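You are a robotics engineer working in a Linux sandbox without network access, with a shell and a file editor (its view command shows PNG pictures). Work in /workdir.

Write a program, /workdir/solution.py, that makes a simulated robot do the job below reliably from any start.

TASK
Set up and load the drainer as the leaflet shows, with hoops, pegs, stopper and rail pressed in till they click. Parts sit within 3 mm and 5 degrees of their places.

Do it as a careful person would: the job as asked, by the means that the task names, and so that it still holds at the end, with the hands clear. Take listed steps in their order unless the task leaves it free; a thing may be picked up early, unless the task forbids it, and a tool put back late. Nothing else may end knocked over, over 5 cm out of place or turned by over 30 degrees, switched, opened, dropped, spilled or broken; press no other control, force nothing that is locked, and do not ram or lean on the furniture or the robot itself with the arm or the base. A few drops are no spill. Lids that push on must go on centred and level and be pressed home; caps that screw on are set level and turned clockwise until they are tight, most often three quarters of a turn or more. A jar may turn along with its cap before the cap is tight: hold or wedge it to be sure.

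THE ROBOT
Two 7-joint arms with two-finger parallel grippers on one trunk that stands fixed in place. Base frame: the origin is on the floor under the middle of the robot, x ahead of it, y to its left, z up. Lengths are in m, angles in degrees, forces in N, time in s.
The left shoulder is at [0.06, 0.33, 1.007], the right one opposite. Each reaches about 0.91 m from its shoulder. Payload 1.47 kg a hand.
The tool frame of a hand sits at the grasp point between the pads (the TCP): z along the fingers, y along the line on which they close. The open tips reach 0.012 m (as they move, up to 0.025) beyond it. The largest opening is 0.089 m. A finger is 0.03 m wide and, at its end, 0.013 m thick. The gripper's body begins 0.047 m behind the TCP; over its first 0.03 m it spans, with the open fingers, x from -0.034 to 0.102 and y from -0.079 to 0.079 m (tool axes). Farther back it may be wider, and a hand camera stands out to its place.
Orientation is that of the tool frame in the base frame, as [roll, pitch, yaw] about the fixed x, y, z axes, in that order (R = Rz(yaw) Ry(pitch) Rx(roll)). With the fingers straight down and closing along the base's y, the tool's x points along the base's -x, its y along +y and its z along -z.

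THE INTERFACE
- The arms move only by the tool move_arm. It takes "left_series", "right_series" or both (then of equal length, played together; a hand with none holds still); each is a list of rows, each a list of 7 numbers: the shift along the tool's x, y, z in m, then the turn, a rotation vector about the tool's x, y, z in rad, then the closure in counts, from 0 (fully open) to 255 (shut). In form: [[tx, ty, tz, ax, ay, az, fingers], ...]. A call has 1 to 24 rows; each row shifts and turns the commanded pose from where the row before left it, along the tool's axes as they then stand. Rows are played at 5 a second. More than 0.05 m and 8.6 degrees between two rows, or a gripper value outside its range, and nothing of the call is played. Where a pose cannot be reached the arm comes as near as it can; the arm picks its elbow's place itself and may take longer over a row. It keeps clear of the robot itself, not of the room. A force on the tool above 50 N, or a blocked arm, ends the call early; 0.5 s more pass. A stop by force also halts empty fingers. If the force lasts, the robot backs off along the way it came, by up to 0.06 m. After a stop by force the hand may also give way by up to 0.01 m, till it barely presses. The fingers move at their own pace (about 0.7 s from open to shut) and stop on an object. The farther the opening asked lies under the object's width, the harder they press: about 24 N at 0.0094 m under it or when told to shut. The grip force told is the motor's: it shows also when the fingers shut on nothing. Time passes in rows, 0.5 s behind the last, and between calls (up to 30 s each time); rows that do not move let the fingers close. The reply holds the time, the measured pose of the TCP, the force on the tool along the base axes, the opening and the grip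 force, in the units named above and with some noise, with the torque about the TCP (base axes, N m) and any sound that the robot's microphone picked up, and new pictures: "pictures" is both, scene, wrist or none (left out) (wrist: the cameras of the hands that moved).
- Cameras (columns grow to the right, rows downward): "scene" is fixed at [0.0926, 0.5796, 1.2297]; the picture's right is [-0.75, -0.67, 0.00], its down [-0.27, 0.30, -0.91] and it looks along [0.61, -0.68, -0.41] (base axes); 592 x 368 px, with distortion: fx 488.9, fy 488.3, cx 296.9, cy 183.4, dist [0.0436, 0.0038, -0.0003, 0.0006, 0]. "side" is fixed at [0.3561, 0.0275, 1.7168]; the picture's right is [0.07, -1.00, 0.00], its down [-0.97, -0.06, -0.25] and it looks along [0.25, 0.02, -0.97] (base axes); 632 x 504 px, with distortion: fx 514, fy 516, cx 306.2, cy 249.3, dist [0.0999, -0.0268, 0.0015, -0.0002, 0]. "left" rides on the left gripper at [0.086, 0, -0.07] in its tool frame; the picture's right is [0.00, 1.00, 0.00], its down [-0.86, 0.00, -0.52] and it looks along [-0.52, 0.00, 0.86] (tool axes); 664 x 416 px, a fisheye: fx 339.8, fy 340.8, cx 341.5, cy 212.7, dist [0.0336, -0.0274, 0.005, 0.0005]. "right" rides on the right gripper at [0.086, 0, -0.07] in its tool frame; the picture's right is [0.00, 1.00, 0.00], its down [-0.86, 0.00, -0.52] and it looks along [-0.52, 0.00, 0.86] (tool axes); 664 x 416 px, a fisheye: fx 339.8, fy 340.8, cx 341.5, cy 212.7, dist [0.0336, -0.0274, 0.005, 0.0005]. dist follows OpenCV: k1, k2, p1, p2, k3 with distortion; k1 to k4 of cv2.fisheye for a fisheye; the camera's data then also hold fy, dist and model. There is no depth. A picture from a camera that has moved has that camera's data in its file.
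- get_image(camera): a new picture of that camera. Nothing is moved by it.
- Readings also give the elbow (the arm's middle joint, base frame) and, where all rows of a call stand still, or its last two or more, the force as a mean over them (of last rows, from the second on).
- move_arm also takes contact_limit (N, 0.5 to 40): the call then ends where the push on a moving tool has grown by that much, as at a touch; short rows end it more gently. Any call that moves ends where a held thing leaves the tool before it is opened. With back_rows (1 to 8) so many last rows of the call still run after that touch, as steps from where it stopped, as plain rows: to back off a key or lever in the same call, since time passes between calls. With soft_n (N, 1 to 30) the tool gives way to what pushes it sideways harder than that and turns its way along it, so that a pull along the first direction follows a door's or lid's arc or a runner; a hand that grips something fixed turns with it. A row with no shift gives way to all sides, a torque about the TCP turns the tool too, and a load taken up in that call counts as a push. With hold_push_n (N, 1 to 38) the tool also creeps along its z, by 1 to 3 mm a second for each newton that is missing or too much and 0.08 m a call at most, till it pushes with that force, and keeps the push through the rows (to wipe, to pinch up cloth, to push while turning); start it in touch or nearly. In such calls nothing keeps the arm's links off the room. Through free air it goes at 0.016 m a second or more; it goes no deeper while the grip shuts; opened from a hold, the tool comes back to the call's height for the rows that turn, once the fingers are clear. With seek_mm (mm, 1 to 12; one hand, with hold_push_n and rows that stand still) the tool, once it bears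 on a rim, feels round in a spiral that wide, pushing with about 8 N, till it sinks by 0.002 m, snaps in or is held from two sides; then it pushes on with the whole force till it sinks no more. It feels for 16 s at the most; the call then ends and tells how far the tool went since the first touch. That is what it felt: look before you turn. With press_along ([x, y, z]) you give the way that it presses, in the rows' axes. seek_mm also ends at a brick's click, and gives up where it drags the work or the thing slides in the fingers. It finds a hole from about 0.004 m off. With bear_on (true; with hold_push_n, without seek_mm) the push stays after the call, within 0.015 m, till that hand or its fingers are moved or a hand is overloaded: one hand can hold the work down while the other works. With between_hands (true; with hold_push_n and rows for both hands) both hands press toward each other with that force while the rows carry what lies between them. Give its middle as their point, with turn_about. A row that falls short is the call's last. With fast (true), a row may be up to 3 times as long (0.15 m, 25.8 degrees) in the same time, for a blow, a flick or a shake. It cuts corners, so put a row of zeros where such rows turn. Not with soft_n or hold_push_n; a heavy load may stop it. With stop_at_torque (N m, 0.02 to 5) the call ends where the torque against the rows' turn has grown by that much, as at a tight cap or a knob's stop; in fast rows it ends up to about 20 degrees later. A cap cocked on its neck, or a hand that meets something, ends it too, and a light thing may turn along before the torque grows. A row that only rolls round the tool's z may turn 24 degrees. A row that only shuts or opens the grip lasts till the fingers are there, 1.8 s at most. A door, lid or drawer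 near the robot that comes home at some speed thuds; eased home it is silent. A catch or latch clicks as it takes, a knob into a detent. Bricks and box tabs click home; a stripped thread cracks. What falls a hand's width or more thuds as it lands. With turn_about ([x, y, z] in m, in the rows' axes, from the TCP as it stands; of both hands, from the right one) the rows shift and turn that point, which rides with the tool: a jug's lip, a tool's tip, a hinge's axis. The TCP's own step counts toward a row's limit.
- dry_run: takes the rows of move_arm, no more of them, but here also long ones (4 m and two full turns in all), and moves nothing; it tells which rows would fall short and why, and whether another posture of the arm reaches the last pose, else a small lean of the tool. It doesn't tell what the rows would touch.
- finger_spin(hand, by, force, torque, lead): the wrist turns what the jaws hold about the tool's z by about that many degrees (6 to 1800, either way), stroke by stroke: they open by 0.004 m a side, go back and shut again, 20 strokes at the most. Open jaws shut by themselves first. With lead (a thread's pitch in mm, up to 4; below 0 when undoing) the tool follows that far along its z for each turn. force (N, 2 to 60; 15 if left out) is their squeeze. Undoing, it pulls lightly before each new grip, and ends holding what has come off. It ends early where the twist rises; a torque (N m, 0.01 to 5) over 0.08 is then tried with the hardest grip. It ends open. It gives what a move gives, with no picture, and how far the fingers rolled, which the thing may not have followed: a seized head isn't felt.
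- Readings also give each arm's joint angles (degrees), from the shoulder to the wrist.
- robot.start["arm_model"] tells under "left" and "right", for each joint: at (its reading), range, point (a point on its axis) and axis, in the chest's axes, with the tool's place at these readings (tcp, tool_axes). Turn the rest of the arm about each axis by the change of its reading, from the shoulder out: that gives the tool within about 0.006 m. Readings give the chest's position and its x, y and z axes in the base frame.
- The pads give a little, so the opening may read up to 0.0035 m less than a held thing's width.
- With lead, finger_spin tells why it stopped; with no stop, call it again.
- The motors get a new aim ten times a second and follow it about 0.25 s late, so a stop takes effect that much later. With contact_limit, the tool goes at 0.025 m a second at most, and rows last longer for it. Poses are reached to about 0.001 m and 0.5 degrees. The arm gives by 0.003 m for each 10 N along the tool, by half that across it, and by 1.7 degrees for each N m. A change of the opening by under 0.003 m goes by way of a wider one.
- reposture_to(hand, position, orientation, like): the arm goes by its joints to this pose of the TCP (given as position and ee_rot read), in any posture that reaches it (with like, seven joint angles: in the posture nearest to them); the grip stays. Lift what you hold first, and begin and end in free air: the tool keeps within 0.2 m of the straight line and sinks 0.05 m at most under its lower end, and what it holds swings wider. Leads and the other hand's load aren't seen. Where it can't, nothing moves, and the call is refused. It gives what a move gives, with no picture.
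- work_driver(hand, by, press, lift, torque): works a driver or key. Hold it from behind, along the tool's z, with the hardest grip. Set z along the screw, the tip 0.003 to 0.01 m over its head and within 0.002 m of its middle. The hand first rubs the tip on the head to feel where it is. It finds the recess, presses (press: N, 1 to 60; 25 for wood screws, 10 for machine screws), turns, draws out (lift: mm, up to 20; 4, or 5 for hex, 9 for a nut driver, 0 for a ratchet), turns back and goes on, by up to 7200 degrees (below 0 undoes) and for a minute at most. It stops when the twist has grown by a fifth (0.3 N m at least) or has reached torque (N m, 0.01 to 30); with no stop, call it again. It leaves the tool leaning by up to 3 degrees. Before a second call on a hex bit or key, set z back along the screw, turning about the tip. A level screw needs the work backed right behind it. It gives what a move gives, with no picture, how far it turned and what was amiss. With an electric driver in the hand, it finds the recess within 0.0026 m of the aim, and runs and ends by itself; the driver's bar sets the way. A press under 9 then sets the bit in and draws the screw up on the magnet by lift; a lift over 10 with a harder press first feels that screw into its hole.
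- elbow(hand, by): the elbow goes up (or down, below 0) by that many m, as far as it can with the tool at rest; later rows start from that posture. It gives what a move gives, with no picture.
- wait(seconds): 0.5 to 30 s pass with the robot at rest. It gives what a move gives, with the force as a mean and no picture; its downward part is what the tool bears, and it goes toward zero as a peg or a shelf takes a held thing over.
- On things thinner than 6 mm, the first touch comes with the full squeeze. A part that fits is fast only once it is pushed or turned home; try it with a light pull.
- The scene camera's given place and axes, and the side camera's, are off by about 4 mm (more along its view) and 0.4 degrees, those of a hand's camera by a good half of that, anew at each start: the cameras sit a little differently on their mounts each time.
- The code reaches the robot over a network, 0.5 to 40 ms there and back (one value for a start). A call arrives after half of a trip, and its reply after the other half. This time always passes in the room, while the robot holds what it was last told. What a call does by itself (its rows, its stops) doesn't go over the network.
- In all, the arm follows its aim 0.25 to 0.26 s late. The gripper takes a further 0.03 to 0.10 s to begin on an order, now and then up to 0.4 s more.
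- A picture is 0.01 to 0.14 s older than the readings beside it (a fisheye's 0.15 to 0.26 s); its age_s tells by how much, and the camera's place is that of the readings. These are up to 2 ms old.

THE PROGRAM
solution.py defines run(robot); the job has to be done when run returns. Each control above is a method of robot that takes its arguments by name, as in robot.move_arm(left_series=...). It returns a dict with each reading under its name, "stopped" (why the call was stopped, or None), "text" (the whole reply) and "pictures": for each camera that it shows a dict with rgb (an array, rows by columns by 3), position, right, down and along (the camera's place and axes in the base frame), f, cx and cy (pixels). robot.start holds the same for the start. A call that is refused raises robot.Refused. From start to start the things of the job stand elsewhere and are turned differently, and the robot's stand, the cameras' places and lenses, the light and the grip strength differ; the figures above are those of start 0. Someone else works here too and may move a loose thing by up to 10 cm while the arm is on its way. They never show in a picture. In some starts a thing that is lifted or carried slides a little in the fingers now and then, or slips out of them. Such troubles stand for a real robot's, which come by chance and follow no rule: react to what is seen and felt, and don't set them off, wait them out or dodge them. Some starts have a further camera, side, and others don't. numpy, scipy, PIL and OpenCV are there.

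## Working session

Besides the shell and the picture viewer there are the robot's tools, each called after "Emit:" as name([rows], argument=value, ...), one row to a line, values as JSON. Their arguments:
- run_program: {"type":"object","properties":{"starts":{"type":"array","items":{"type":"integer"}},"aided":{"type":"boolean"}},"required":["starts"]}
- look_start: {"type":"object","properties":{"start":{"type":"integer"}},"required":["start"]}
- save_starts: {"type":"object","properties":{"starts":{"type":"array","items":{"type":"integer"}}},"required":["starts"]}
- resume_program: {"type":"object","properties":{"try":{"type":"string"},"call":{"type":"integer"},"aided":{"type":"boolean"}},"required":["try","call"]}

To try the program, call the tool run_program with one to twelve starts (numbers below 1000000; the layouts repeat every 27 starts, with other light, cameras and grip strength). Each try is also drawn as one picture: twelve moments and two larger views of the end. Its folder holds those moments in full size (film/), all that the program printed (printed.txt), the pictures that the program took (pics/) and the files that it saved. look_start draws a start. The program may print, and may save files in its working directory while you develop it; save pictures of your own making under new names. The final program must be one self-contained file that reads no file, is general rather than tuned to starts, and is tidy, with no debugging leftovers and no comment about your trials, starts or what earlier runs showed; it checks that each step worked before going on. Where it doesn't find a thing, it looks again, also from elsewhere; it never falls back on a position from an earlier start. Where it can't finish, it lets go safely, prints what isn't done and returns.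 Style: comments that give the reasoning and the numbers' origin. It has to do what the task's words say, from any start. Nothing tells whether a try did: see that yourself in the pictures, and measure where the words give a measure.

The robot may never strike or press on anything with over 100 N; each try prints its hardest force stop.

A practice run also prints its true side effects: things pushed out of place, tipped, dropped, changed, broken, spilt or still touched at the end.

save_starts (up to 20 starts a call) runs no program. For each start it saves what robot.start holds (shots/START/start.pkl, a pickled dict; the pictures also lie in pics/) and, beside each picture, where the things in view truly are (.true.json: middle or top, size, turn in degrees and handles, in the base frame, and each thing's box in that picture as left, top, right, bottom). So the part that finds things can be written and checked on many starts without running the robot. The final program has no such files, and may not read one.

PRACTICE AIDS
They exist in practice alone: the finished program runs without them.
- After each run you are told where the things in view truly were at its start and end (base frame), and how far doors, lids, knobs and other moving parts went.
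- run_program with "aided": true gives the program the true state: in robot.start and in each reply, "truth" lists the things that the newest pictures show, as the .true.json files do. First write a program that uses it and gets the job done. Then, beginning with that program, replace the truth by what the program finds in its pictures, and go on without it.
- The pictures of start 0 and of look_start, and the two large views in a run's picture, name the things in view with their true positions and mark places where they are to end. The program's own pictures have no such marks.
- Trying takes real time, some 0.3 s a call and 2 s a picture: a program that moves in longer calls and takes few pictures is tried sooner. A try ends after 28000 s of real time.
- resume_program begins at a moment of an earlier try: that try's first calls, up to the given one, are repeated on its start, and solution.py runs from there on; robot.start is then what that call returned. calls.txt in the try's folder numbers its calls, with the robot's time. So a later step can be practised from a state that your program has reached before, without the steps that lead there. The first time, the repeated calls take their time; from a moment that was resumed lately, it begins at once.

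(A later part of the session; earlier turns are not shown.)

Emit:
run_program(starts=[229,230,231,232,233,234,235,236,237,238])

```text
start 229: the program ran to its end; ended at 824 s after 386 calls; force stops 0; side effects: none; picture: runs/066_start229/film.png
truly, at the start (base frame, m): drainer base middle [0.701, -0.105, 0.767], turned -90.0 degrees; hooked cutlery cup middle [0.69, -0.387, 0.796], turned 85.0 degrees; cup divider middle [0.524, -0.412, 0.754], turned 106.0 degrees; saucer middle [0.716, 0.091, 0.813], turned -90.0 degrees; saucer middle [0.716, 0.156, 0.813], turned -90.0 degrees; amber tea glass middle [0.571, 0.085, 0.788], turned -90.0 degrees; amber tea glass middle [0.571, 0.175, 0.788], turned -90.0 degrees; saucer hoop middle [0.561, 0.005, 0.791], turned -90.0 degrees; saucer hoop middle [0.561, -0.04, 0.791], turned -90.0 degrees; saucer hoop middle [0.561, -0.085, 0.791], turned -90.0 degrees; orange peg middle [0.561, -0.135, 0.781], turned -90.0 degrees; orange peg middle [0.561, -0.18, 0.781], turned -90.0 degrees; black drain stopper middle [0.551, -0.318, 0.764], turned -32.0 degrees; steel rail middle [0.711, -0.29, 0.812], turned -90.0 degrees; brown parts board middle [0.656, -0.105, 0.778], turned -90.0 degrees; yellow dish cloth middle [0.746, -0.564, 0.762]
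truly, at the end (base frame, m): drainer base middle [0.701, -0.105, 0.767], turned -90.0 degrees; hooked cutlery cup middle [0.716, -0.201, 0.831], turned -90.0 degrees; cup divider middle [0.716, -0.194, 0.841], turned 90.0 degrees; saucer middle [0.701, -0.008, 0.833], turned -177.0 degrees; saucer middle [0.702, -0.038, 0.833], turned -175.0 degrees; amber tea glass middle [0.736, -0.112, 0.796], turned -120.0 degrees; amber tea glass middle [0.668, -0.112, 0.796], turned -119.0 degrees; saucer hoop middle [0.701, -0.025, 0.799], turned -90.0 degrees; saucer hoop middle [0.701, -0.055, 0.799], turned -90.0 degrees; saucer hoop middle [0.701, 0.005, 0.799], turned -90.0 degrees; orange peg middle [0.736, -0.113, 0.789], turned -120.0 degrees; orange peg middle [0.666, -0.113, 0.789], turned -91.0 degrees; black drain stopper middle [0.649, -0.18, 0.772], turned -2.0 degrees; steel rail middle [0.716, -0.222, 0.82], turned -90.0 degrees; red checked tea towel middle [0.69, 0.388, 0.759]
The drainer is set up and loaded.

start 230: the program ran to its end; ended at 727 s after 368 calls; force stops 0; side effects: none; picture: runs/066_start230/film.png
truly, at the start (base frame, m): drainer base middle [0.701, 0.095, 0.767], turned -90.0 degrees; hooked cutlery cup middle [0.618, -0.184, 0.796], turned 85.0 degrees; cup divider middle [0.592, -0.015, 0.756], turned -9.0 degrees; saucer middle [0.716, 0.291, 0.813], turned -90.0 degrees; saucer middle [0.716, 0.356, 0.813], turned -90.0 degrees; amber tea glass middle [0.571, 0.285, 0.788], turned -90.0 degrees; amber tea glass middle [0.571, 0.375, 0.788], turned -90.0 degrees; saucer hoop middle [0.561, 0.205, 0.791], turned -90.0 degrees; saucer hoop middle [0.561, 0.16, 0.791], turned -90.0 degrees;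 saucer hoop middle [0.561, 0.115, 0.791], turned -90.0 degrees; orange peg middle [0.561, 0.065, 0.781], turned -90.0 degrees; orange peg middle [0.561, 0.02, 0.781], turned -90.0 degrees; black drain stopper middle [0.775, -0.208, 0.764], turned 156.0 degrees; steel rail middle [0.711, -0.09, 0.812], turned -90.0 degrees; brown parts board middle [0.656, 0.095, 0.778], turned -90.0 degrees; yellow dish cloth middle [0.746, -0.364, 0.762]
truly, at the end (base frame, m): drainer base middle [0.701, 0.095, 0.767], turned -90.0 degrees; hooked cutlery cup middle [0.717, -0.001, 0.831], turned -90.0 degrees; cup divider middle [0.716, 0.006, 0.841], turned 90.0 degrees; saucer middle [0.701, 0.192, 0.833], turned -94.0 degrees; saucer middle [0.701, 0.162, 0.833], turned -103.0 degrees; amber tea glass middle [0.735, 0.086, 0.796], turned -105.0 degrees; amber tea glass middle [0.667, 0.086, 0.796], turned -122.0 degrees; saucer hoop middle [0.701, 0.145, 0.799], turned -90.0 degrees; saucer hoop middle [0.701, 0.175, 0.799], turned -90.0 degrees; saucer hoop middle [0.701, 0.205, 0.799], turned -90.0 degrees; orange peg middle [0.666, 0.087, 0.789], turned -89.0 degrees; orange peg middle [0.736, 0.087, 0.789], turned -60.0 degrees; black drain stopper middle [0.649, 0.02, 0.772], turned 156.0 degrees; steel rail middle [0.716, -0.022, 0.82], turned -90.0 degrees; red checked tea towel middle [0.69, 0.588, 0.759]; yellow dish cloth middle [0.746, -0.364, 0.762]
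The drainer is set up and loaded.

start 231: the program ran to its end; ended at 1837 s after 680 calls; force stops 0; side effects: none; picture: runs/066_start231/film.png
truly, at the start (base frame, m): drainer base middle [0.701, 0.045, 0.767], turned -90.0 degrees; hooked cutlery cup middle [0.76, -0.234, 0.796], turned 34.0 degrees; cup divider middle [0.601, -0.261, 0.756], turned -58.0 degrees; saucer middle [0.716, 0.241, 0.813], turned -90.0 degrees; saucer middle [0.716, 0.306, 0.813], turned -90.0 degrees; amber tea glass middle [0.571, 0.235, 0.788], turned -90.0 degrees; amber tea glass middle [0.571, 0.325, 0.788], turned -90.0 degrees; saucer hoop middle [0.561, 0.155, 0.791], turned -90.0 degrees; saucer hoop middle [0.561, 0.11, 0.791], turned -90.0 degrees; saucer hoop middle [0.561, 0.065, 0.791], turned -90.0 degrees; orange peg middle [0.561, 0.015, 0.781], turned -90.0 degrees; orange peg middle [0.561, -0.03, 0.781], turned -90.0 degrees; black drain stopper middle [0.631, -0.145, 0.764], turned 9.0 degrees; steel rail middle [0.711, -0.14, 0.812], turned -90.0 degrees; brown parts board middle [0.656, 0.045, 0.778], turned -90.0 degrees
truly, at the end (base frame, m): drainer base middle [0.702, 0.045, 0.767], turned -90.0 degrees; hooked cutlery cup middle [0.716, -0.051, 0.831], turned -90.0 degrees; cup divider middle [0.716, -0.044, 0.841], turned 90.0 degrees; saucer middle [0.716, 0.241, 0.813], turned -90.0 degrees; saucer middle [0.716, 0.306, 0.813], turned -90.0 degrees; amber tea glass middle [0.571, 0.235, 0.788], turned -90.0 degrees; amber tea glass middle [0.571, 0.325, 0.788], turned -90.0 degrees; saucer hoop middle [0.702, 0.095, 0.799], turned -90.0 degrees; saucer hoop middle [0.702, 0.125, 0.799], turned -90.0 degrees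; saucer hoop middle [0.702, 0.155, 0.799], turned -90.0 degrees; orange peg middle [0.667, 0.037, 0.789], turned -90.0 degrees; orange peg middle [0.737, 0.037, 0.789], turned -60.0 degrees; black drain stopper middle [0.65, -0.03, 0.772], turned 39.0 degrees; steel rail middle [0.717, -0.072, 0.82], turned -90.0 degrees; red checked tea towel middle [0.69, 0.538, 0.759]; yellow dish cloth middle [0.746, -0.414, 0.762]
cup: the cup has unclicked a part
divider: a part has come unclicked
rail: the rail will not click where it stands
rail: the divider was not where it had been
rail: the rail was not where it had been
divider: no divider is to be seen
divider: no divider is to be seen
divider: no divider is to be seen
Not done: divider, saucer, saucer, glass, glass

start 232: the program ran to its end; ended at 762 s after 418 calls; force stops 0; side effects: none; picture: runs/066_start232/film.png
truly, at the start (base frame, m): drainer base middle [0.701, -0.005, 0.767], turned -90.0 degrees; hooked cutlery cup middle [0.681, -0.268, 0.796], turned -107.0 degrees; cup divider middle [0.595, -0.21, 0.756], turned -175.0 degrees; saucer middle [0.716, 0.191, 0.813], turned -90.0 degrees; saucer middle [0.716, 0.256, 0.813], turned -90.0 degrees; amber tea glass middle [0.571, 0.185, 0.788], turned -90.0 degrees; amber tea glass middle [0.571, 0.275, 0.788], turned -90.0 degrees; saucer hoop middle [0.561, 0.105, 0.791], turned -90.0 degrees; saucer hoop middle [0.561, 0.06, 0.791], turned -90.0 degrees; saucer hoop middle [0.561, 0.015, 0.791], turned -90.0 degrees; orange peg middle [0.561, -0.035, 0.781], turned -90.0 degrees; orange peg middle [0.561, -0.08, 0.781], turned -90.0 degrees; black drain stopper middle [0.591, -0.144, 0.764], turned 5.0 degrees;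 steel rail middle [0.711, -0.19, 0.812], turned -90.0 degrees; brown parts board middle [0.656, -0.005, 0.778], turned -90.0 degrees; red checked tea towel middle [0.69, 0.488, 0.759]
truly, at the end (base frame, m): drainer base middle [0.701, -0.005, 0.767], turned -90.0 degrees; hooked cutlery cup middle [0.717, -0.101, 0.831], turned -90.0 degrees; cup divider middle [0.716, -0.096, 0.841], turned 90.0 degrees; saucer middle [0.701, 0.091, 0.833], turned -8.0 degrees; saucer middle [0.701, 0.061, 0.833], turned -13.0 degrees; amber tea glass middle [0.737, -0.013, 0.796], turned -120.0 degrees; amber tea glass middle [0.667, -0.014, 0.796], turned -104.0 degrees; saucer hoop middle [0.701, 0.045, 0.799], turned -90.0 degrees; saucer hoop middle [0.701, 0.075, 0.799], turned -90.0 degrees; saucer hoop middle [0.701, 0.105, 0.799], turned -90.0 degrees; orange peg middle [0.666, -0.013, 0.789], turned -89.0 degrees; orange peg middle [0.736, -0.013, 0.789], turned -60.0 degrees; black drain stopper middle [0.649, -0.08, 0.772], turned 5.0 degrees; steel rail middle [0.716, -0.122, 0.82], turned -90.0 degrees; red checked tea towel middle [0.69, 0.488, 0.759]; yellow dish cloth middle [0.746, -0.464, 0.762]
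hoop: the hoop has not clicked
The drainer is set up and loaded.

start 233: the program ran to its end; ended at 667 s after 343 calls; force stops 0; side effects: none; picture: runs/066_start233/film.png
truly, at the start (base frame, m): drainer base middle [0.701, 0.045, 0.767], turned -90.0 degrees; hooked cutlery cup middle [0.645, -0.203, 0.796], turned 104.0 degrees; cup divider middle [0.539, -0.145, 0.756], turned -60.0 degrees; saucer middle [0.716, 0.241, 0.813], turned -90.0 degrees; saucer middle [0.716, 0.306, 0.813], turned -90.0 degrees; amber tea glass middle [0.571, 0.235, 0.788], turned -90.0 degrees; amber tea glass middle [0.571, 0.325, 0.788], turned -90.0 degrees; saucer hoop middle [0.561, 0.155, 0.791], turned -90.0 degrees; saucer hoop middle [0.561, 0.11, 0.791], turned -90.0 degrees; saucer hoop middle [0.561, 0.065, 0.791], turned -90.0 degrees; orange peg middle [0.561, 0.015, 0.781], turned -90.0 degrees; orange peg middle [0.561, -0.03, 0.781], turned -90.0 degrees; black drain stopper middle [0.528, 0.009, 0.764], turned 174.0 degrees; steel rail middle [0.711, -0.14, 0.812], turned -90.0 degrees; brown parts board middle [0.656, 0.045, 0.778], turned -90.0 degrees
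truly, at the end (base frame, m): drainer base middle [0.701, 0.045, 0.767], turned -90.0 degrees; hooked cutlery cup middle [0.716, -0.051, 0.831], turned -90.0 degrees; cup divider middle [0.716, -0.044, 0.841], turned 90.0 degrees; saucer middle [0.701, 0.142, 0.833], turned -93.0 degrees; saucer middle [0.701, 0.111, 0.833], turned -10.0 degrees; amber tea glass middle [0.736, 0.036, 0.796], turned -89.0 degrees; amber tea glass middle [0.666, 0.036, 0.796], turned -121.0 degrees; saucer hoop middle [0.701, 0.095, 0.799], turned -90.0 degrees; saucer hoop middle [0.701, 0.125, 0.799], turned -90.0 degrees; saucer hoop middle [0.701, 0.155, 0.799], turned -90.0 degrees; orange peg middle [0.666, 0.037, 0.789], turned -89.0 degrees; orange peg middle [0.736, 0.037, 0.789], turned -60.0 degrees; black drain stopper middle [0.649, -0.03, 0.772], turned 174.0 degrees; steel rail middle [0.716, -0.072, 0.82], turned -90.0 degrees; red checked tea towel middle [0.69, 0.538, 0.759]; yellow dish cloth middle [0.746, -0.414, 0.762]
The drainer is set up and loaded.

start 234: the program ran to its end; ended at 793 s after 413 calls; force stops 0; side effects: none; picture: runs/066_start234/film.png
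truly, at the start (base frame, m): drainer base middle [0.701, 0.045, 0.767], turned -90.0 degrees; hooked cutlery cup middle [0.671, -0.2, 0.796], turned -176.0 degrees; cup divider middle [0.577, -0.098, 0.756], turned 137.0 degrees; saucer middle [0.716, 0.241, 0.813], turned -90.0 degrees; saucer middle [0.716, 0.306, 0.813], turned -90.0 degrees; amber tea glass middle [0.571, 0.235, 0.788], turned -90.0 degrees; amber tea glass middle [0.571, 0.325, 0.788], turned -90.0 degrees; saucer hoop middle [0.561, 0.155, 0.791], turned -90.0 degrees; saucer hoop middle [0.561, 0.11, 0.791], turned -90.0 degrees; saucer hoop middle [0.561, 0.065, 0.791], turned -90.0 degrees; orange peg middle [0.561, 0.015, 0.781], turned -90.0 degrees; orange peg middle [0.561, -0.03, 0.781], turned -90.0 degrees; black drain stopper middle [0.603, 0.007, 0.764], turned 167.0 degrees; steel rail middle [0.711, -0.14, 0.812], turned -90.0 degrees; brown parts board middle [0.656, 0.045, 0.778], turned -90.0 degrees
truly, at the end (base frame, m): drainer base middle [0.701, 0.045, 0.767], turned -90.0 degrees; hooked cutlery cup middle [0.715, -0.051, 0.831], turned -90.0 degrees; cup divider middle [0.716, -0.044, 0.841], turned 90.0 degrees; saucer middle [0.7, 0.142, 0.833], turned -80.0 degrees; saucer middle [0.701, 0.112, 0.833], turned -95.0 degrees; amber tea glass middle [0.736, 0.037, 0.796], turned -104.0 degrees; amber tea glass middle [0.666, 0.035, 0.796], turned -119.0 degrees; saucer hoop middle [0.701, 0.095, 0.799], turned -90.0 degrees; saucer hoop middle [0.701, 0.125, 0.799], turned -90.0 degrees; saucer hoop middle [0.701, 0.155, 0.799], turned -90.0 degrees; orange peg middle [0.666, 0.037, 0.789], turned -89.0 degrees; orange peg middle [0.736, 0.037, 0.789], turned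 -60.0 degrees; black drain stopper middle [0.649, -0.03, 0.772], turned 167.0 degrees; steel rail middle [0.716, -0.072, 0.82], turned -90.0 degrees; red checked tea towel middle [0.69, 0.538, 0.759]; yellow dish cloth middle [0.746, -0.414, 0.762]
hoop: the hoop has not clicked
The drainer is set up and loaded.

start 235: the program ran to its end; ended at 707 s after 351 calls; force stops 0; side effects: none; picture: runs/066_start235/film.png
truly, at the start (base frame, m): drainer base middle [0.701, -0.005, 0.767], turned -90.0 degrees; hooked cutlery cup middle [0.688, -0.271, 0.796], turned 81.0 degrees; cup divider middle [0.557, -0.303, 0.756], turned -64.0 degrees; saucer middle [0.716, 0.191, 0.813], turned -90.0 degrees; saucer middle [0.716, 0.256, 0.813], turned -90.0 degrees; amber tea glass middle [0.571, 0.185, 0.788], turned -90.0 degrees; amber tea glass middle [0.571, 0.275, 0.788], turned -90.0 degrees; saucer hoop middle [0.561, 0.105, 0.791], turned -90.0 degrees; saucer hoop middle [0.561, 0.06, 0.791], turned -90.0 degrees; saucer hoop middle [0.561, 0.015, 0.791], turned -90.0 degrees; orange peg middle [0.561, -0.035, 0.781], turned -90.0 degrees; orange peg middle [0.561, -0.08, 0.781], turned -90.0 degrees; black drain stopper middle [0.533, -0.223, 0.764], turned 122.0 degrees; steel rail middle [0.711, -0.19, 0.812], turned -90.0 degrees; brown parts board middle [0.656, -0.005, 0.778], turned -90.0 degrees
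truly, at the end (base frame, m): drainer base middle [0.701, -0.005, 0.767], turned -90.0 degrees; hooked cutlery cup middle [0.716, -0.101, 0.831], turned -90.0 degrees; cup divider middle [0.716, -0.094, 0.841], turned 90.0 degrees; saucer middle [0.701, 0.091, 0.833], turned -10.0 degrees; saucer middle [0.701, 0.061, 0.833], turned -11.0 degrees; amber tea glass middle [0.736, -0.013, 0.796], turned -120.0 degrees; amber tea glass middle [0.666, -0.014, 0.796], turned -119.0 degrees; saucer hoop middle [0.701, 0.045, 0.799], turned -90.0 degrees; saucer hoop middle [0.701, 0.075, 0.799], turned -90.0 degrees; saucer hoop middle [0.701, 0.105, 0.799], turned -90.0 degrees; orange peg middle [0.666, -0.013, 0.789], turned -90.0 degrees; orange peg middle [0.736, -0.013, 0.789], turned -60.0 degrees; black drain stopper middle [0.649, -0.08, 0.772], turned 122.0 degrees; steel rail middle [0.716, -0.122, 0.82], turned -90.0 degrees; red checked tea towel middle [0.69, 0.488, 0.759]; yellow dish cloth middle [0.746, -0.464, 0.762]
The drainer is set up and loaded.

start 236: the program ran to its end; ended at 728 s after 366 calls; force stops 0; side effects: none; picture: runs/066_start236/film.png
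truly, at the start (base frame, m): drainer base middle [0.701, -0.005, 0.767], turned -90.0 degrees; hooked cutlery cup middle [0.776, -0.293, 0.796], turned -115.0 degrees; cup divider middle [0.585, -0.201, 0.756], turned 83.0 degrees; saucer middle [0.716, 0.191, 0.813], turned -90.0 degrees; saucer middle [0.716, 0.256, 0.813], turned -90.0 degrees; amber tea glass middle [0.571, 0.185, 0.788], turned -90.0 degrees; amber tea glass middle [0.571, 0.275, 0.788], turned -90.0 degrees; saucer hoop middle [0.561, 0.105, 0.791], turned -90.0 degrees; saucer hoop middle [0.561, 0.06, 0.791], turned -90.0 degrees; saucer hoop middle [0.561, 0.015, 0.791], turned -90.0 degrees; orange peg middle [0.561, -0.035, 0.781], turned -90.0 degrees; orange peg middle [0.561, -0.08, 0.781], turned -90.0 degrees; black drain stopper middle [0.621, -0.31, 0.764], turned -49.0 degrees; steel rail middle [0.711, -0.19, 0.812], turned -90.0 degrees; brown parts board middle [0.656, -0.005, 0.778], turned -90.0 degrees
truly, at the end (base frame, m): drainer base middle [0.701, -0.005, 0.767], turned -90.0 degrees; hooked cutlery cup middle [0.715, -0.101, 0.831], turned -90.0 degrees; cup divider middle [0.715, -0.094, 0.841], turned 90.0 degrees; saucer middle [0.701, 0.092, 0.833], turned -10.0 degrees; saucer middle [0.701, 0.062, 0.833], turned -8.0 degrees; amber tea glass middle [0.736, -0.013, 0.796], turned -106.0 degrees; amber tea glass middle [0.667, -0.014, 0.796], turned -116.0 degrees; saucer hoop middle [0.701, 0.045, 0.799], turned -90.0 degrees; saucer hoop middle [0.701, 0.075, 0.799], turned -90.0 degrees; saucer hoop middle [0.701, 0.105, 0.799], turned -90.0 degrees; orange peg middle [0.666, -0.013, 0.789], turned -90.0 degrees; orange peg middle [0.736, -0.013,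 0.789], turned -59.0 degrees; black drain stopper middle [0.649, -0.08, 0.772], turned -20.0 degrees; steel rail middle [0.716, -0.122, 0.82], turned -90.0 degrees; red checked tea towel middle [0.69, 0.488, 0.759]; yellow dish cloth middle [0.746, -0.464, 0.762]
The drainer is set up and loaded.

start 237: the program ran to its end; ended at 687 s after 344 calls; force stops 0; side effects: none; picture: runs/066_start237/film.png
truly, at the start (base frame, m): drainer base middle [0.701, -0.005, 0.767], turned -90.0 degrees; hooked cutlery cup middle [0.615, -0.298, 0.796], turned -70.0 degrees; cup divider middle [0.614, -0.195, 0.756], turned -172.0 degrees; saucer middle [0.716, 0.191, 0.813], turned -90.0 degrees; saucer middle [0.716, 0.256, 0.813], turned -90.0 degrees; amber tea glass middle [0.571, 0.185, 0.788], turned -90.0 degrees; amber tea glass middle [0.571, 0.275, 0.788], turned -90.0 degrees; saucer hoop middle [0.561, 0.105, 0.791], turned -90.0 degrees; saucer hoop middle [0.561, 0.06, 0.791], turned -90.0 degrees; saucer hoop middle [0.561, 0.015, 0.791], turned -90.0 degrees; orange peg middle [0.561, -0.035, 0.781], turned -90.0 degrees; orange peg middle [0.561, -0.08, 0.781], turned -90.0 degrees; black drain stopper middle [0.525, -0.093, 0.764], turned -109.0 degrees; steel rail middle [0.711, -0.19, 0.812], turned -90.0 degrees; brown parts board middle [0.656, -0.005, 0.778], turned -90.0 degrees
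truly, at the end (base frame, m): drainer base middle [0.701, -0.005, 0.767], turned -90.0 degrees; hooked cutlery cup middle [0.716, -0.101, 0.831], turned -90.0 degrees; cup divider middle [0.716, -0.095, 0.841], turned 90.0 degrees; saucer middle [0.701, 0.092, 0.833], turned -10.0 degrees; saucer middle [0.701, 0.062, 0.833], turned -10.0 degrees; amber tea glass middle [0.737, -0.013, 0.796], turned -120.0 degrees; amber tea glass middle [0.667, -0.014, 0.796], turned -105.0 degrees; saucer hoop middle [0.701, 0.045, 0.799], turned -89.0 degrees; saucer hoop middle [0.701, 0.075, 0.799], turned -90.0 degrees; saucer hoop middle [0.701, 0.105, 0.799], turned -90.0 degrees; orange peg middle [0.666, -0.013, 0.789], turned -89.0 degrees; orange peg middle [0.736, -0.013, 0.789], turned -60.0 degrees; black drain stopper middle [0.649, -0.08, 0.772], turned -109.0 degrees; steel rail middle [0.716, -0.122, 0.82], turned -90.0 degrees; red checked tea towel middle [0.69, 0.488, 0.759]; yellow dish cloth middle [0.746, -0.464, 0.762]
The drainer is set up and loaded.

start 238: the program ran to its end; ended at 1085 s after 545 calls; force stops 0; side effects: none; picture: runs/066_start238/film.png
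truly, at the start (base frame, m): drainer base middle [0.701, -0.005, 0.767], turned -90.0 degrees; hooked cutlery cup middle [0.685, -0.281, 0.796], turned 163.0 degrees; cup divider middle [0.542, -0.179, 0.756], turned -146.0 degrees; saucer middle [0.716, 0.191, 0.813], turned -90.0 degrees; saucer middle [0.716, 0.256, 0.813], turned -90.0 degrees; amber tea glass middle [0.571, 0.185, 0.788], turned -90.0 degrees; amber tea glass middle [0.571, 0.275, 0.788], turned -90.0 degrees; saucer hoop middle [0.561, 0.105, 0.791], turned -90.0 degrees; saucer hoop middle [0.561, 0.06, 0.791], turned -90.0 degrees; saucer hoop middle [0.561, 0.015, 0.791], turned -90.0 degrees; orange peg middle [0.561, -0.035, 0.781], turned -90.0 degrees; orange peg middle [0.561, -0.08, 0.781], turned -90.0 degrees; black drain stopper middle [0.621, -0.251, 0.764], turned 178.0 degrees; steel rail middle [0.711, -0.19, 0.812], turned -90.0 degrees; brown parts board middle [0.656, -0.005, 0.778], turned -90.0 degrees
truly, at the end (base frame, m): drainer base middle [0.701, -0.005, 0.767], turned -90.0 degrees; hooked cutlery cup middle [0.717, -0.101, 0.831], turned -90.0 degrees; cup divider middle [0.716, -0.096, 0.841], turned 90.0 degrees; saucer middle [0.701, 0.091, 0.833], turned -9.0 degrees; saucer middle [0.701, 0.062, 0.833], turned -11.0 degrees; amber tea glass middle [0.737, -0.013, 0.796], turned -106.0 degrees; amber tea glass middle [0.667, -0.013, 0.796], turned -119.0 degrees; saucer hoop middle [0.701, 0.045, 0.799], turned -90.0 degrees; saucer hoop middle [0.701, 0.075, 0.799], turned -90.0 degrees; saucer hoop middle [0.701, 0.105, 0.799], turned -90.0 degrees; orange peg middle [0.666, -0.013, 0.789], turned -90.0 degrees; orange peg middle [0.736, -0.013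, 0.789], turned -60.0 degrees; black drain stopper middle [0.649, -0.08, 0.772], turned -152.0 degrees; steel rail middle [0.716, -0.122, 0.82], turned -90.0 degrees; red checked tea towel middle [0.69, 0.488, 0.759]; yellow dish cloth middle [0.746, -0.464, 0.762]
divider: the divider has unclicked a part
saucer: the saucer has unclicked a part
glass: the hand met something on its way to the glass
glass: the glass does not sit in its place
The drainer is set up and loaded.
```

View /workdir/runs/066_start231/film.png

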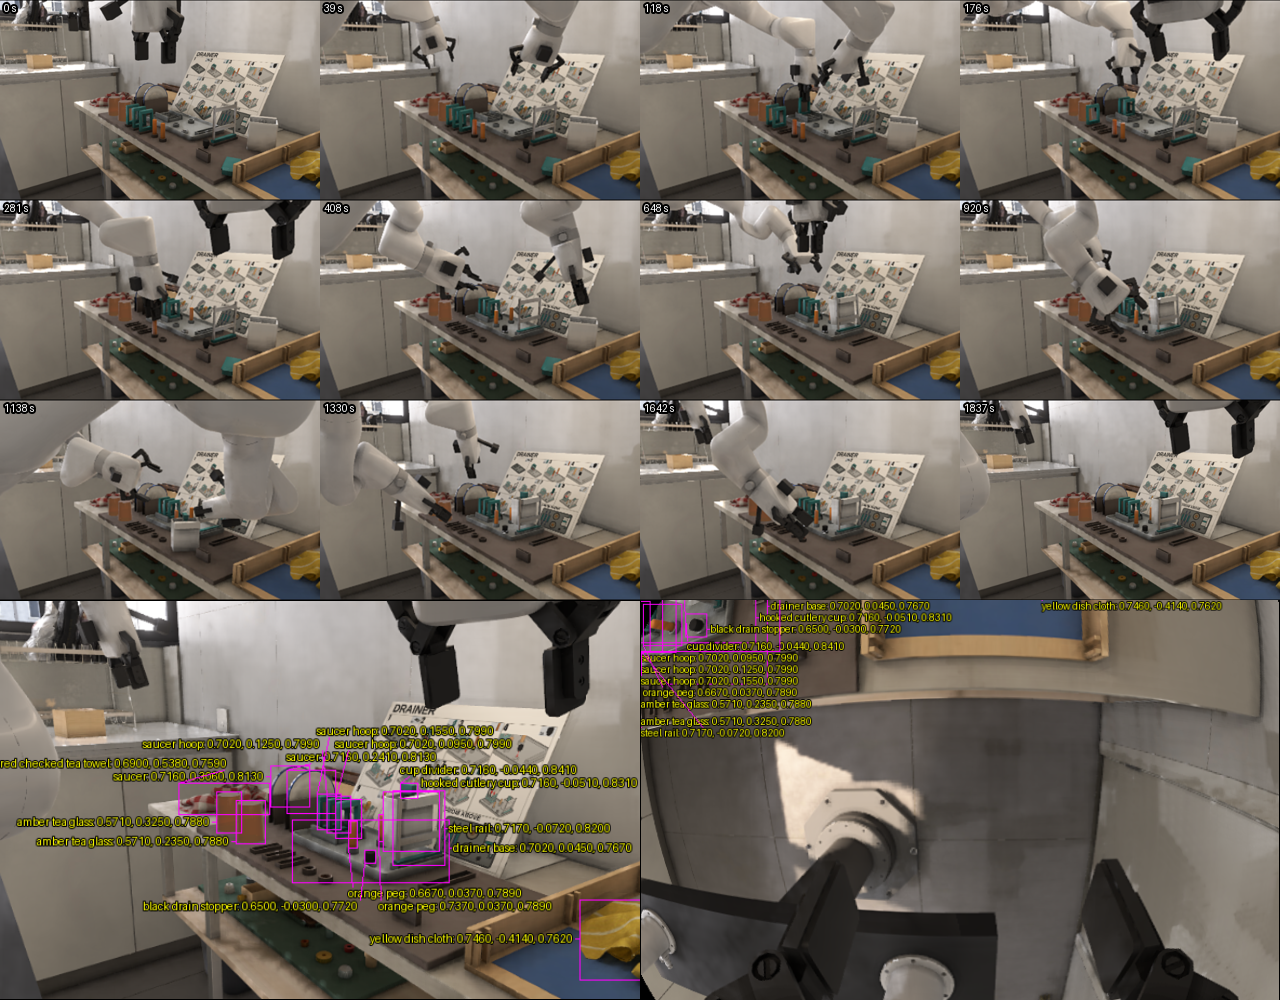

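```bash
cd /workdir/runs/066_start231 && ls && ls pics | wc -l && cat printed.txt | head -20 && wc -l calls.txt && grep -n -i -E "click|thud|sound|stop" calls.txt | cut -c1-220 | head -60; sed -n 200,204p calls.txt | cut -c1-300
```

```text
calls.txt
film
film.png
pics
printed.txt
solution.py
340
cup: the cup has unclicked a part
divider: a part has come unclicked
rail: the rail will not click where it stands
rail: the divider was not where it had been
rail: the rail was not where it had been
divider: no divider is to be seen
divider: no divider is to be seen
divider: no divider is to be seen
Not done: divider, saucer, saucer, glass, glass
680 calls.txt
200 415.1 s move_arm
201 415.8 s move_arm
202 416.6 s move_arm
203 417.3 s move_arm
204 418.1 s move_arm
```

```bash
cd /workdir && grep -n "def listen" -B32 -A50 final_v4.py
```

```text
1078-Grip = collections.namedtuple("Grip", "arm hold width spare depth cost posture")   # hold: the thing in the tool frame
1079-
1080-
1081-class Mover:
1082-    """Moves the two arms among the things that are known."""
1083-
1084-    def __init__(self, robot):
1085-        self.robot, self.board = robot, None
1086-        self.arms = [Arm(robot, side, self.listen) for side in ("left", "right")]
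1087-        self.things, self.room = [], []
1088-        self.holders = {}                       # thing -> what it has been put into
1089-        # A tale is a set of parts that may be the clicked ones. The odds against it are a logarithm: 3 is 20 to 1.
1090-        self.tales = {frozenset(): 0}
1091-        self.setbacks, self.dice = 0, np.random.default_rng(0)      # failures of the step in hand
1092-        self.blocked = []                       # grips on the way to which the hand met something
1093-
1094-    @property
1095-    def fast(self):
1096-        """The parts that are clicked in every likely tale."""
1097-        return frozenset.intersection(*(tale for tale, odds in self.tales.items() if odds < 1.5))
1098-
1099-    @property
1100-    def shaken(self):
1101-        """The parts that stand in their sockets, but may not be clicked."""
1102-        return {part for part in self.holders if part.kind in CLICKING} - self.fast
1103-
1104-    def retell(self, tales):
1105-        """Go on with these (tale, odds), counted from the likeliest; the far-fetched ones are dropped."""
1106-        tales = sorted(tales, key=lambda pair: -pair[1])
1107-        if tales:
1108-            self.tales = {tale: odds - tales[-1][1] for tale, odds in tales if odds < tales[-1][1] + 12}
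1109-
1110:    def listen(self, reply):
1111-        """A snap is a part going home, most likely a held one; a pop is one coming loose.
1112-
1113-        The sound does not tell which part made it, so every reading of it is kept till later sounds settle that.
1114-        """
1115-        heard = " ".join(text for text in reply["text"].splitlines() if text.startswith("heard"))
1116-        for sound in re.findall("snap|pop", heard):
1117-            held = [arm.load for arm in self.arms]
1118-            self.retell((tale ^ {part}, odds + remote + 3 * (sound == "snap" and part not in held))
1119-                        for part, remote in self.suspects().items() for tale, odds in self.tales.items()
1120-                        if (part in tale) == (sound == "pop"))
1121-
1122-    def loosen(self, part, sureness):
1123-        """Take note that a part seems to be unclicked, at these odds; its pop may have gone unheard."""
1124-        self.retell([(tale, odds + sureness * (part in tale)) for tale, odds in self.tales.items()]
1125-                    + [(tale - {part}, odds + 2.5) for tale, odds in self.tales.items()])
1126-
1127-    def suspects(self):
1128-        """For each part that clicks, the odds against a hand having just pushed it, itself or through loose things.
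1129-
1130-        Within 6 mm, about the doubt in where hand and part are, it may well have; farther off, hardly.
1131-        """
1132-        parts = [thing for thing in self.things if thing.kind in CLICKING]
1133-        fixed = [self.board, *(part for part in parts if part in self.holders)]
1134-        loose = [thing for thing in self.things if thing.kind is not TRAY and thing not in fixed]
1135-        pushers = [(arm.shape, arm.trail) for arm in self.arms]
1136-        for pusher in pushers:
1137-            for thing in [t for t in loose if gaps(*pusher, [t], 6 * MM).min() < 6 * MM]:
1138-                loose.remove(thing)
1139-                pushers.append((thing.shape, thing.pose[None]))
1140-        distances = {part: min(gaps(*pusher, [part], 0.2).min() for pusher in pushers) for part in parts}
1141-        return {part: 0 if distance < 6 * MM else 3 + distance / 0.02 for part, distance in distances.items()}
1142-
1143-    def other(self, arm):
1144-        return self.arms[arm is self.arms[0]]
1145-
1146-    def leeway(self, arm, joints):
1147-        """How near the other arm this one may come on a way from the posture: if it is too near, hardly nearer."""
1148-        return min(arm.distance_to(self.other(arm), joints) - 0.01, 0)
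1149-
1150-    def dither(self, costs):
1151-        """Blur the costs of a choice, so that what has failed twice is not chosen again and again."""
1152-        return costs + 0.5 * max(self.setbacks - 1, 0) * self.dice.random(costs.shape)
1153-
1154-    def obstacles(self, but=None):
1155-        return [thing for thing in self.things + self.room if thing is not but]
1156-
1157-    def route(self, arm, start, joints, goal, posture, hand, load=None, hold=None, slants=(0, 0)):
1158-        """The lowest way up, across and down that is clear: its poses and postures, or None.
1159-
1160-        On the way across the tool turns as it would if every joint went evenly
```

```bash
cd /workdir/runs/066_start231 && ls pics | head -8; ls film | head -20; cat pics/$(ls pics | grep json | sed -n 30p); echo; awk '{print $1,$2,$4}' calls.txt | sed -n '255,520p' | awk '{printf "%s:%s%s ", $1,$2,($3=="move_arm"?"":"("$3")")}'; echo; ls pics | grep png | tr '\n' ' '
```

```text
000_left.json
000_left.png
000_right.json
000_right.png
000_scene.json
000_scene.png
000_side.json
000_side.png
00_0s.png
01_39s.png
02_118s.png
03_176s.png
04_281s.png
05_408s.png
06_648s.png
07_920s.png
08_1138s.png
09_1330s.png
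10_1642s.png
11_1837s.png
{"position": [0.5983, -0.2069, 0.9186], "right": [-0.5855, 0.0048, -0.8107], "down": [-0.662, 0.5744, 0.4816], "along": [0.4679, 0.8186, -0.333], "f": 339.8, "cx": 341.5, "cy": 212.7, "fy": 340.8, "dist": [0.0336, -0.0274, 0.005, 0.0005], "model": "fisheye", "age_s": 0.18}
255:509.6 256:510.4 257:514.0 258:514.7 259:515.5 260:516.2 261:517.6 262:518.8 263:520.5 264:521.8 265:523.4 266:527.4 267:528.2 268:533.9 269:536.5(reposture_to) 270:540.0 271:540.7 272:547.3 273:548.4 274:549.2 275:553.8 276:554.5 277:557.2 278:558.8 279:559.6 280:561.2 281:562.4 282:567.8 283:571.0 284:575.3 285:580.9 286:581.6 287:584.7 288:585.5 289:586.2 290:587.0 291:587.8 292:588.5 293:589.2 294:590.4 295:591.6 296:593.1 297:593.9 298:600.1 299:604.6(reposture_to) 300:607.2 301:607.9 302:610.6 303:612.1 304:612.9 305:614.6 306:615.7 307:621.2 308:625.5 309:626.8 310:628.1 311:629.6 312:630.3 313:631.1 314:631.8 315:632.6 316:633.3 317:634.7 318:635.9 319:637.6 320:638.3 321:641.3 322:647.8(reposture_to) 323:650.2 324:651.4 325:652.1 326:655.8 327:656.5 328:657.3 329:658.6 330:660.3 331:661.7 332:662.5 333:663.2 334:664.4 335:666.0 336:667.1 337:667.9 338:669.0 339:670.8 340:671.9 341:672.7 342:673.4 343:674.2 344:674.9 345:675.7 346:676.4 347:677.6 348:679.3 349:680.2 350:681.0 351:681.7 352:682.9 353:684.5 354:685.6 355:686.4 356:687.1 357:687.9 358:688.6 359:689.4 360:690.1 361:690.9 362:691.6 363:692.4 364:693.5 365:695.3 366:696.5 367:698.0 368:699.6 369:705.5 370:707.9 371:708.6 372:714.6 373:715.4 374:729.2 375:734.6 376:735.9 377:736.7 378:738.4 379:744.6 380:745.3 381:750.9 382:751.6 383:758.6 384:763.7 385:764.5 386:779.7 387:783.0(reposture_to) 388:785.1 389:785.9 390:793.4 391:794.1 392:800.1 393:804.0(reposture_to) 394:806.8 395:807.6 396:823.8 397:824.5 398:829.9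 399:830.7 400:837.5 401:841.8 402:842.6 403:856.2 404:857.7 405:862.7 406:863.4 407:867.6 408:871.6(reposture_to) 409:874.1 410:874.9 411:887.0 412:890.6(reposture_to) 413:893.0 414:893.8 415:900.3 416:901.1 417:906.0 418:906.7 419:919.9 420:920.7 421:926.9 422:927.6 423:933.2 424:934.8(reposture_to) 425:938.0 426:941.2 427:941.9 428:953.7 429:956.5 430:957.2 431:964.4 432:967.2 433:967.9 434:973.1 435:973.8 436:988.5 437:989.3 438:995.5 439:1000.8 440:1002.6 441:1003.3 442:1011.8 443:1012.6 444:1015.2 445:1016.7 446:1017.5 447:1019.3 448:1020.5 449:1026.0 450:1027.7 451:1031.7 452:1034.8(reposture_to) 453:1037.1 454:1037.9 455:1039.7 456:1040.9 457:1041.8 458:1043.8 459:1044.9 460:1046.5 461:1051.6 462:1056.9 463:1059.5 464:1060.2 465:1061.8 466:1063.4 467:1067.3 468:1068.1 469:1074.1 470:1074.9 471:1080.2 472:1081.0 473:1103.6 474:1107.2 475:1107.9 476:1110.5 477:1112.1 478:1112.8 479:1113.6 480:1114.7 481:1115.9 482:1120.1 483:1123.6(reposture_to) 484:1125.9 485:1126.7 486:1128.8 487:1129.6 488:1130.3 489:1131.1 490:1131.8 491:1135.1 492:1136.8 493:1138.0 494:1138.7 495:1139.5 496:1140.2 497:1141.0 498:1141.7 499:1142.5 500:1143.2 501:1144.4 502:1145.5 503:1147.1 504:1147.8 505:1152.4 506:1156.2(reposture_to) 507:1161.6 508:1163.1 509:1164.5 510:1165.2 511:1168.0 512:1169.5 513:1170.3 514:1171.0 515:1172.7 516:1173.9 517:1178.7 518:1183.8 519:1185.3 520:1188.2 
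000_left.png 000_right.png 000_scene.png 000_side.png 005_left.png 007_left.png 013_left.png 016_left.png 021_right.png 024_right.png 030_right.png 032_right.png 036_left.png 048_left.png 048_right.png 061_left.png 061_right.png 066_left.png 080_left.png 080_right.png 091_left.png 091_right.png 097_left.png 108_left.png 108_right.png 124_left.png 124_right.png 129_left.png 141_left.png 141_right.png 152_left.png 152_right.png 156_left.png 169_left.png 169_right.png 180_left.png 180_right.png 184_right.png 195_left.png 195_right.png 206_left.png 206_right.png 208_right.png 217_left.png 217_right.png 227_left.png 227_right.png 231_right.png 246_left.png 246_right.png 255_right.png 268_left.png 268_right.png 282_left.png 282_right.png 293_right.png 305_right.png 309_left.png 313_left.png 315_right.png 326_left.png 326_right.png 337_left.png 337_right.png 341_right.png 350_left.png 351_left.png 351_right.png 361_left.png 361_right.png 367_right.png 414_left.png 416_right.png 421_right.png 424_right.png 426_right.png 429_left.png 434_left.png 436_left.png 440_left.png 443_left.png 445_left.png 448_right.png 450_right.png 452_right.png 457_right.png 461_right.png 463_right.png 465_right.png 468_left.png 470_left.png 475_right.png 478_right.png 481_left.png 484_left.png 486_left.png 490_right.png 492_left.png 504_left.png 504_right.png 514_right.png 518_right.png 520_right.png 523_left.png 526_right.png 536_left.png 536_right.png 556_left.png 556_right.png 562_right.png 571_left.png 571_right.png 582_left.png 582_right.png 586_right.png 588_right.png 590_right.png 594_left.png 596_right.png 599_right.png 601_left.png 604_left.png 609_right.png 611_right.png 613_left.png 615_left.png 617_left.png 619_left.png 622_left.png 626_left.png 630_left.png 632_left.png 636_left.png 641_right.png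 643_right.png 645_right.png 647_right.png 650_left.png 654_right.png 656_right.png 659_left.png 662_left.png 664_left.png 667_right.png 670_left.png 673_left.png 675_left.png 677_left.png 680_left.png 684_right.png 686_right.png 688_right.png 692_right.png 696_right.png 698_right.png 701_right.png 703_right.png 706_left.png 708_left.png 712_left.png 716_right.png 717_right.png 722_left.png 724_left.png 726_left.png 728_left.png 730_left.png 732_left.png 734_left.png 738_right.png 
```

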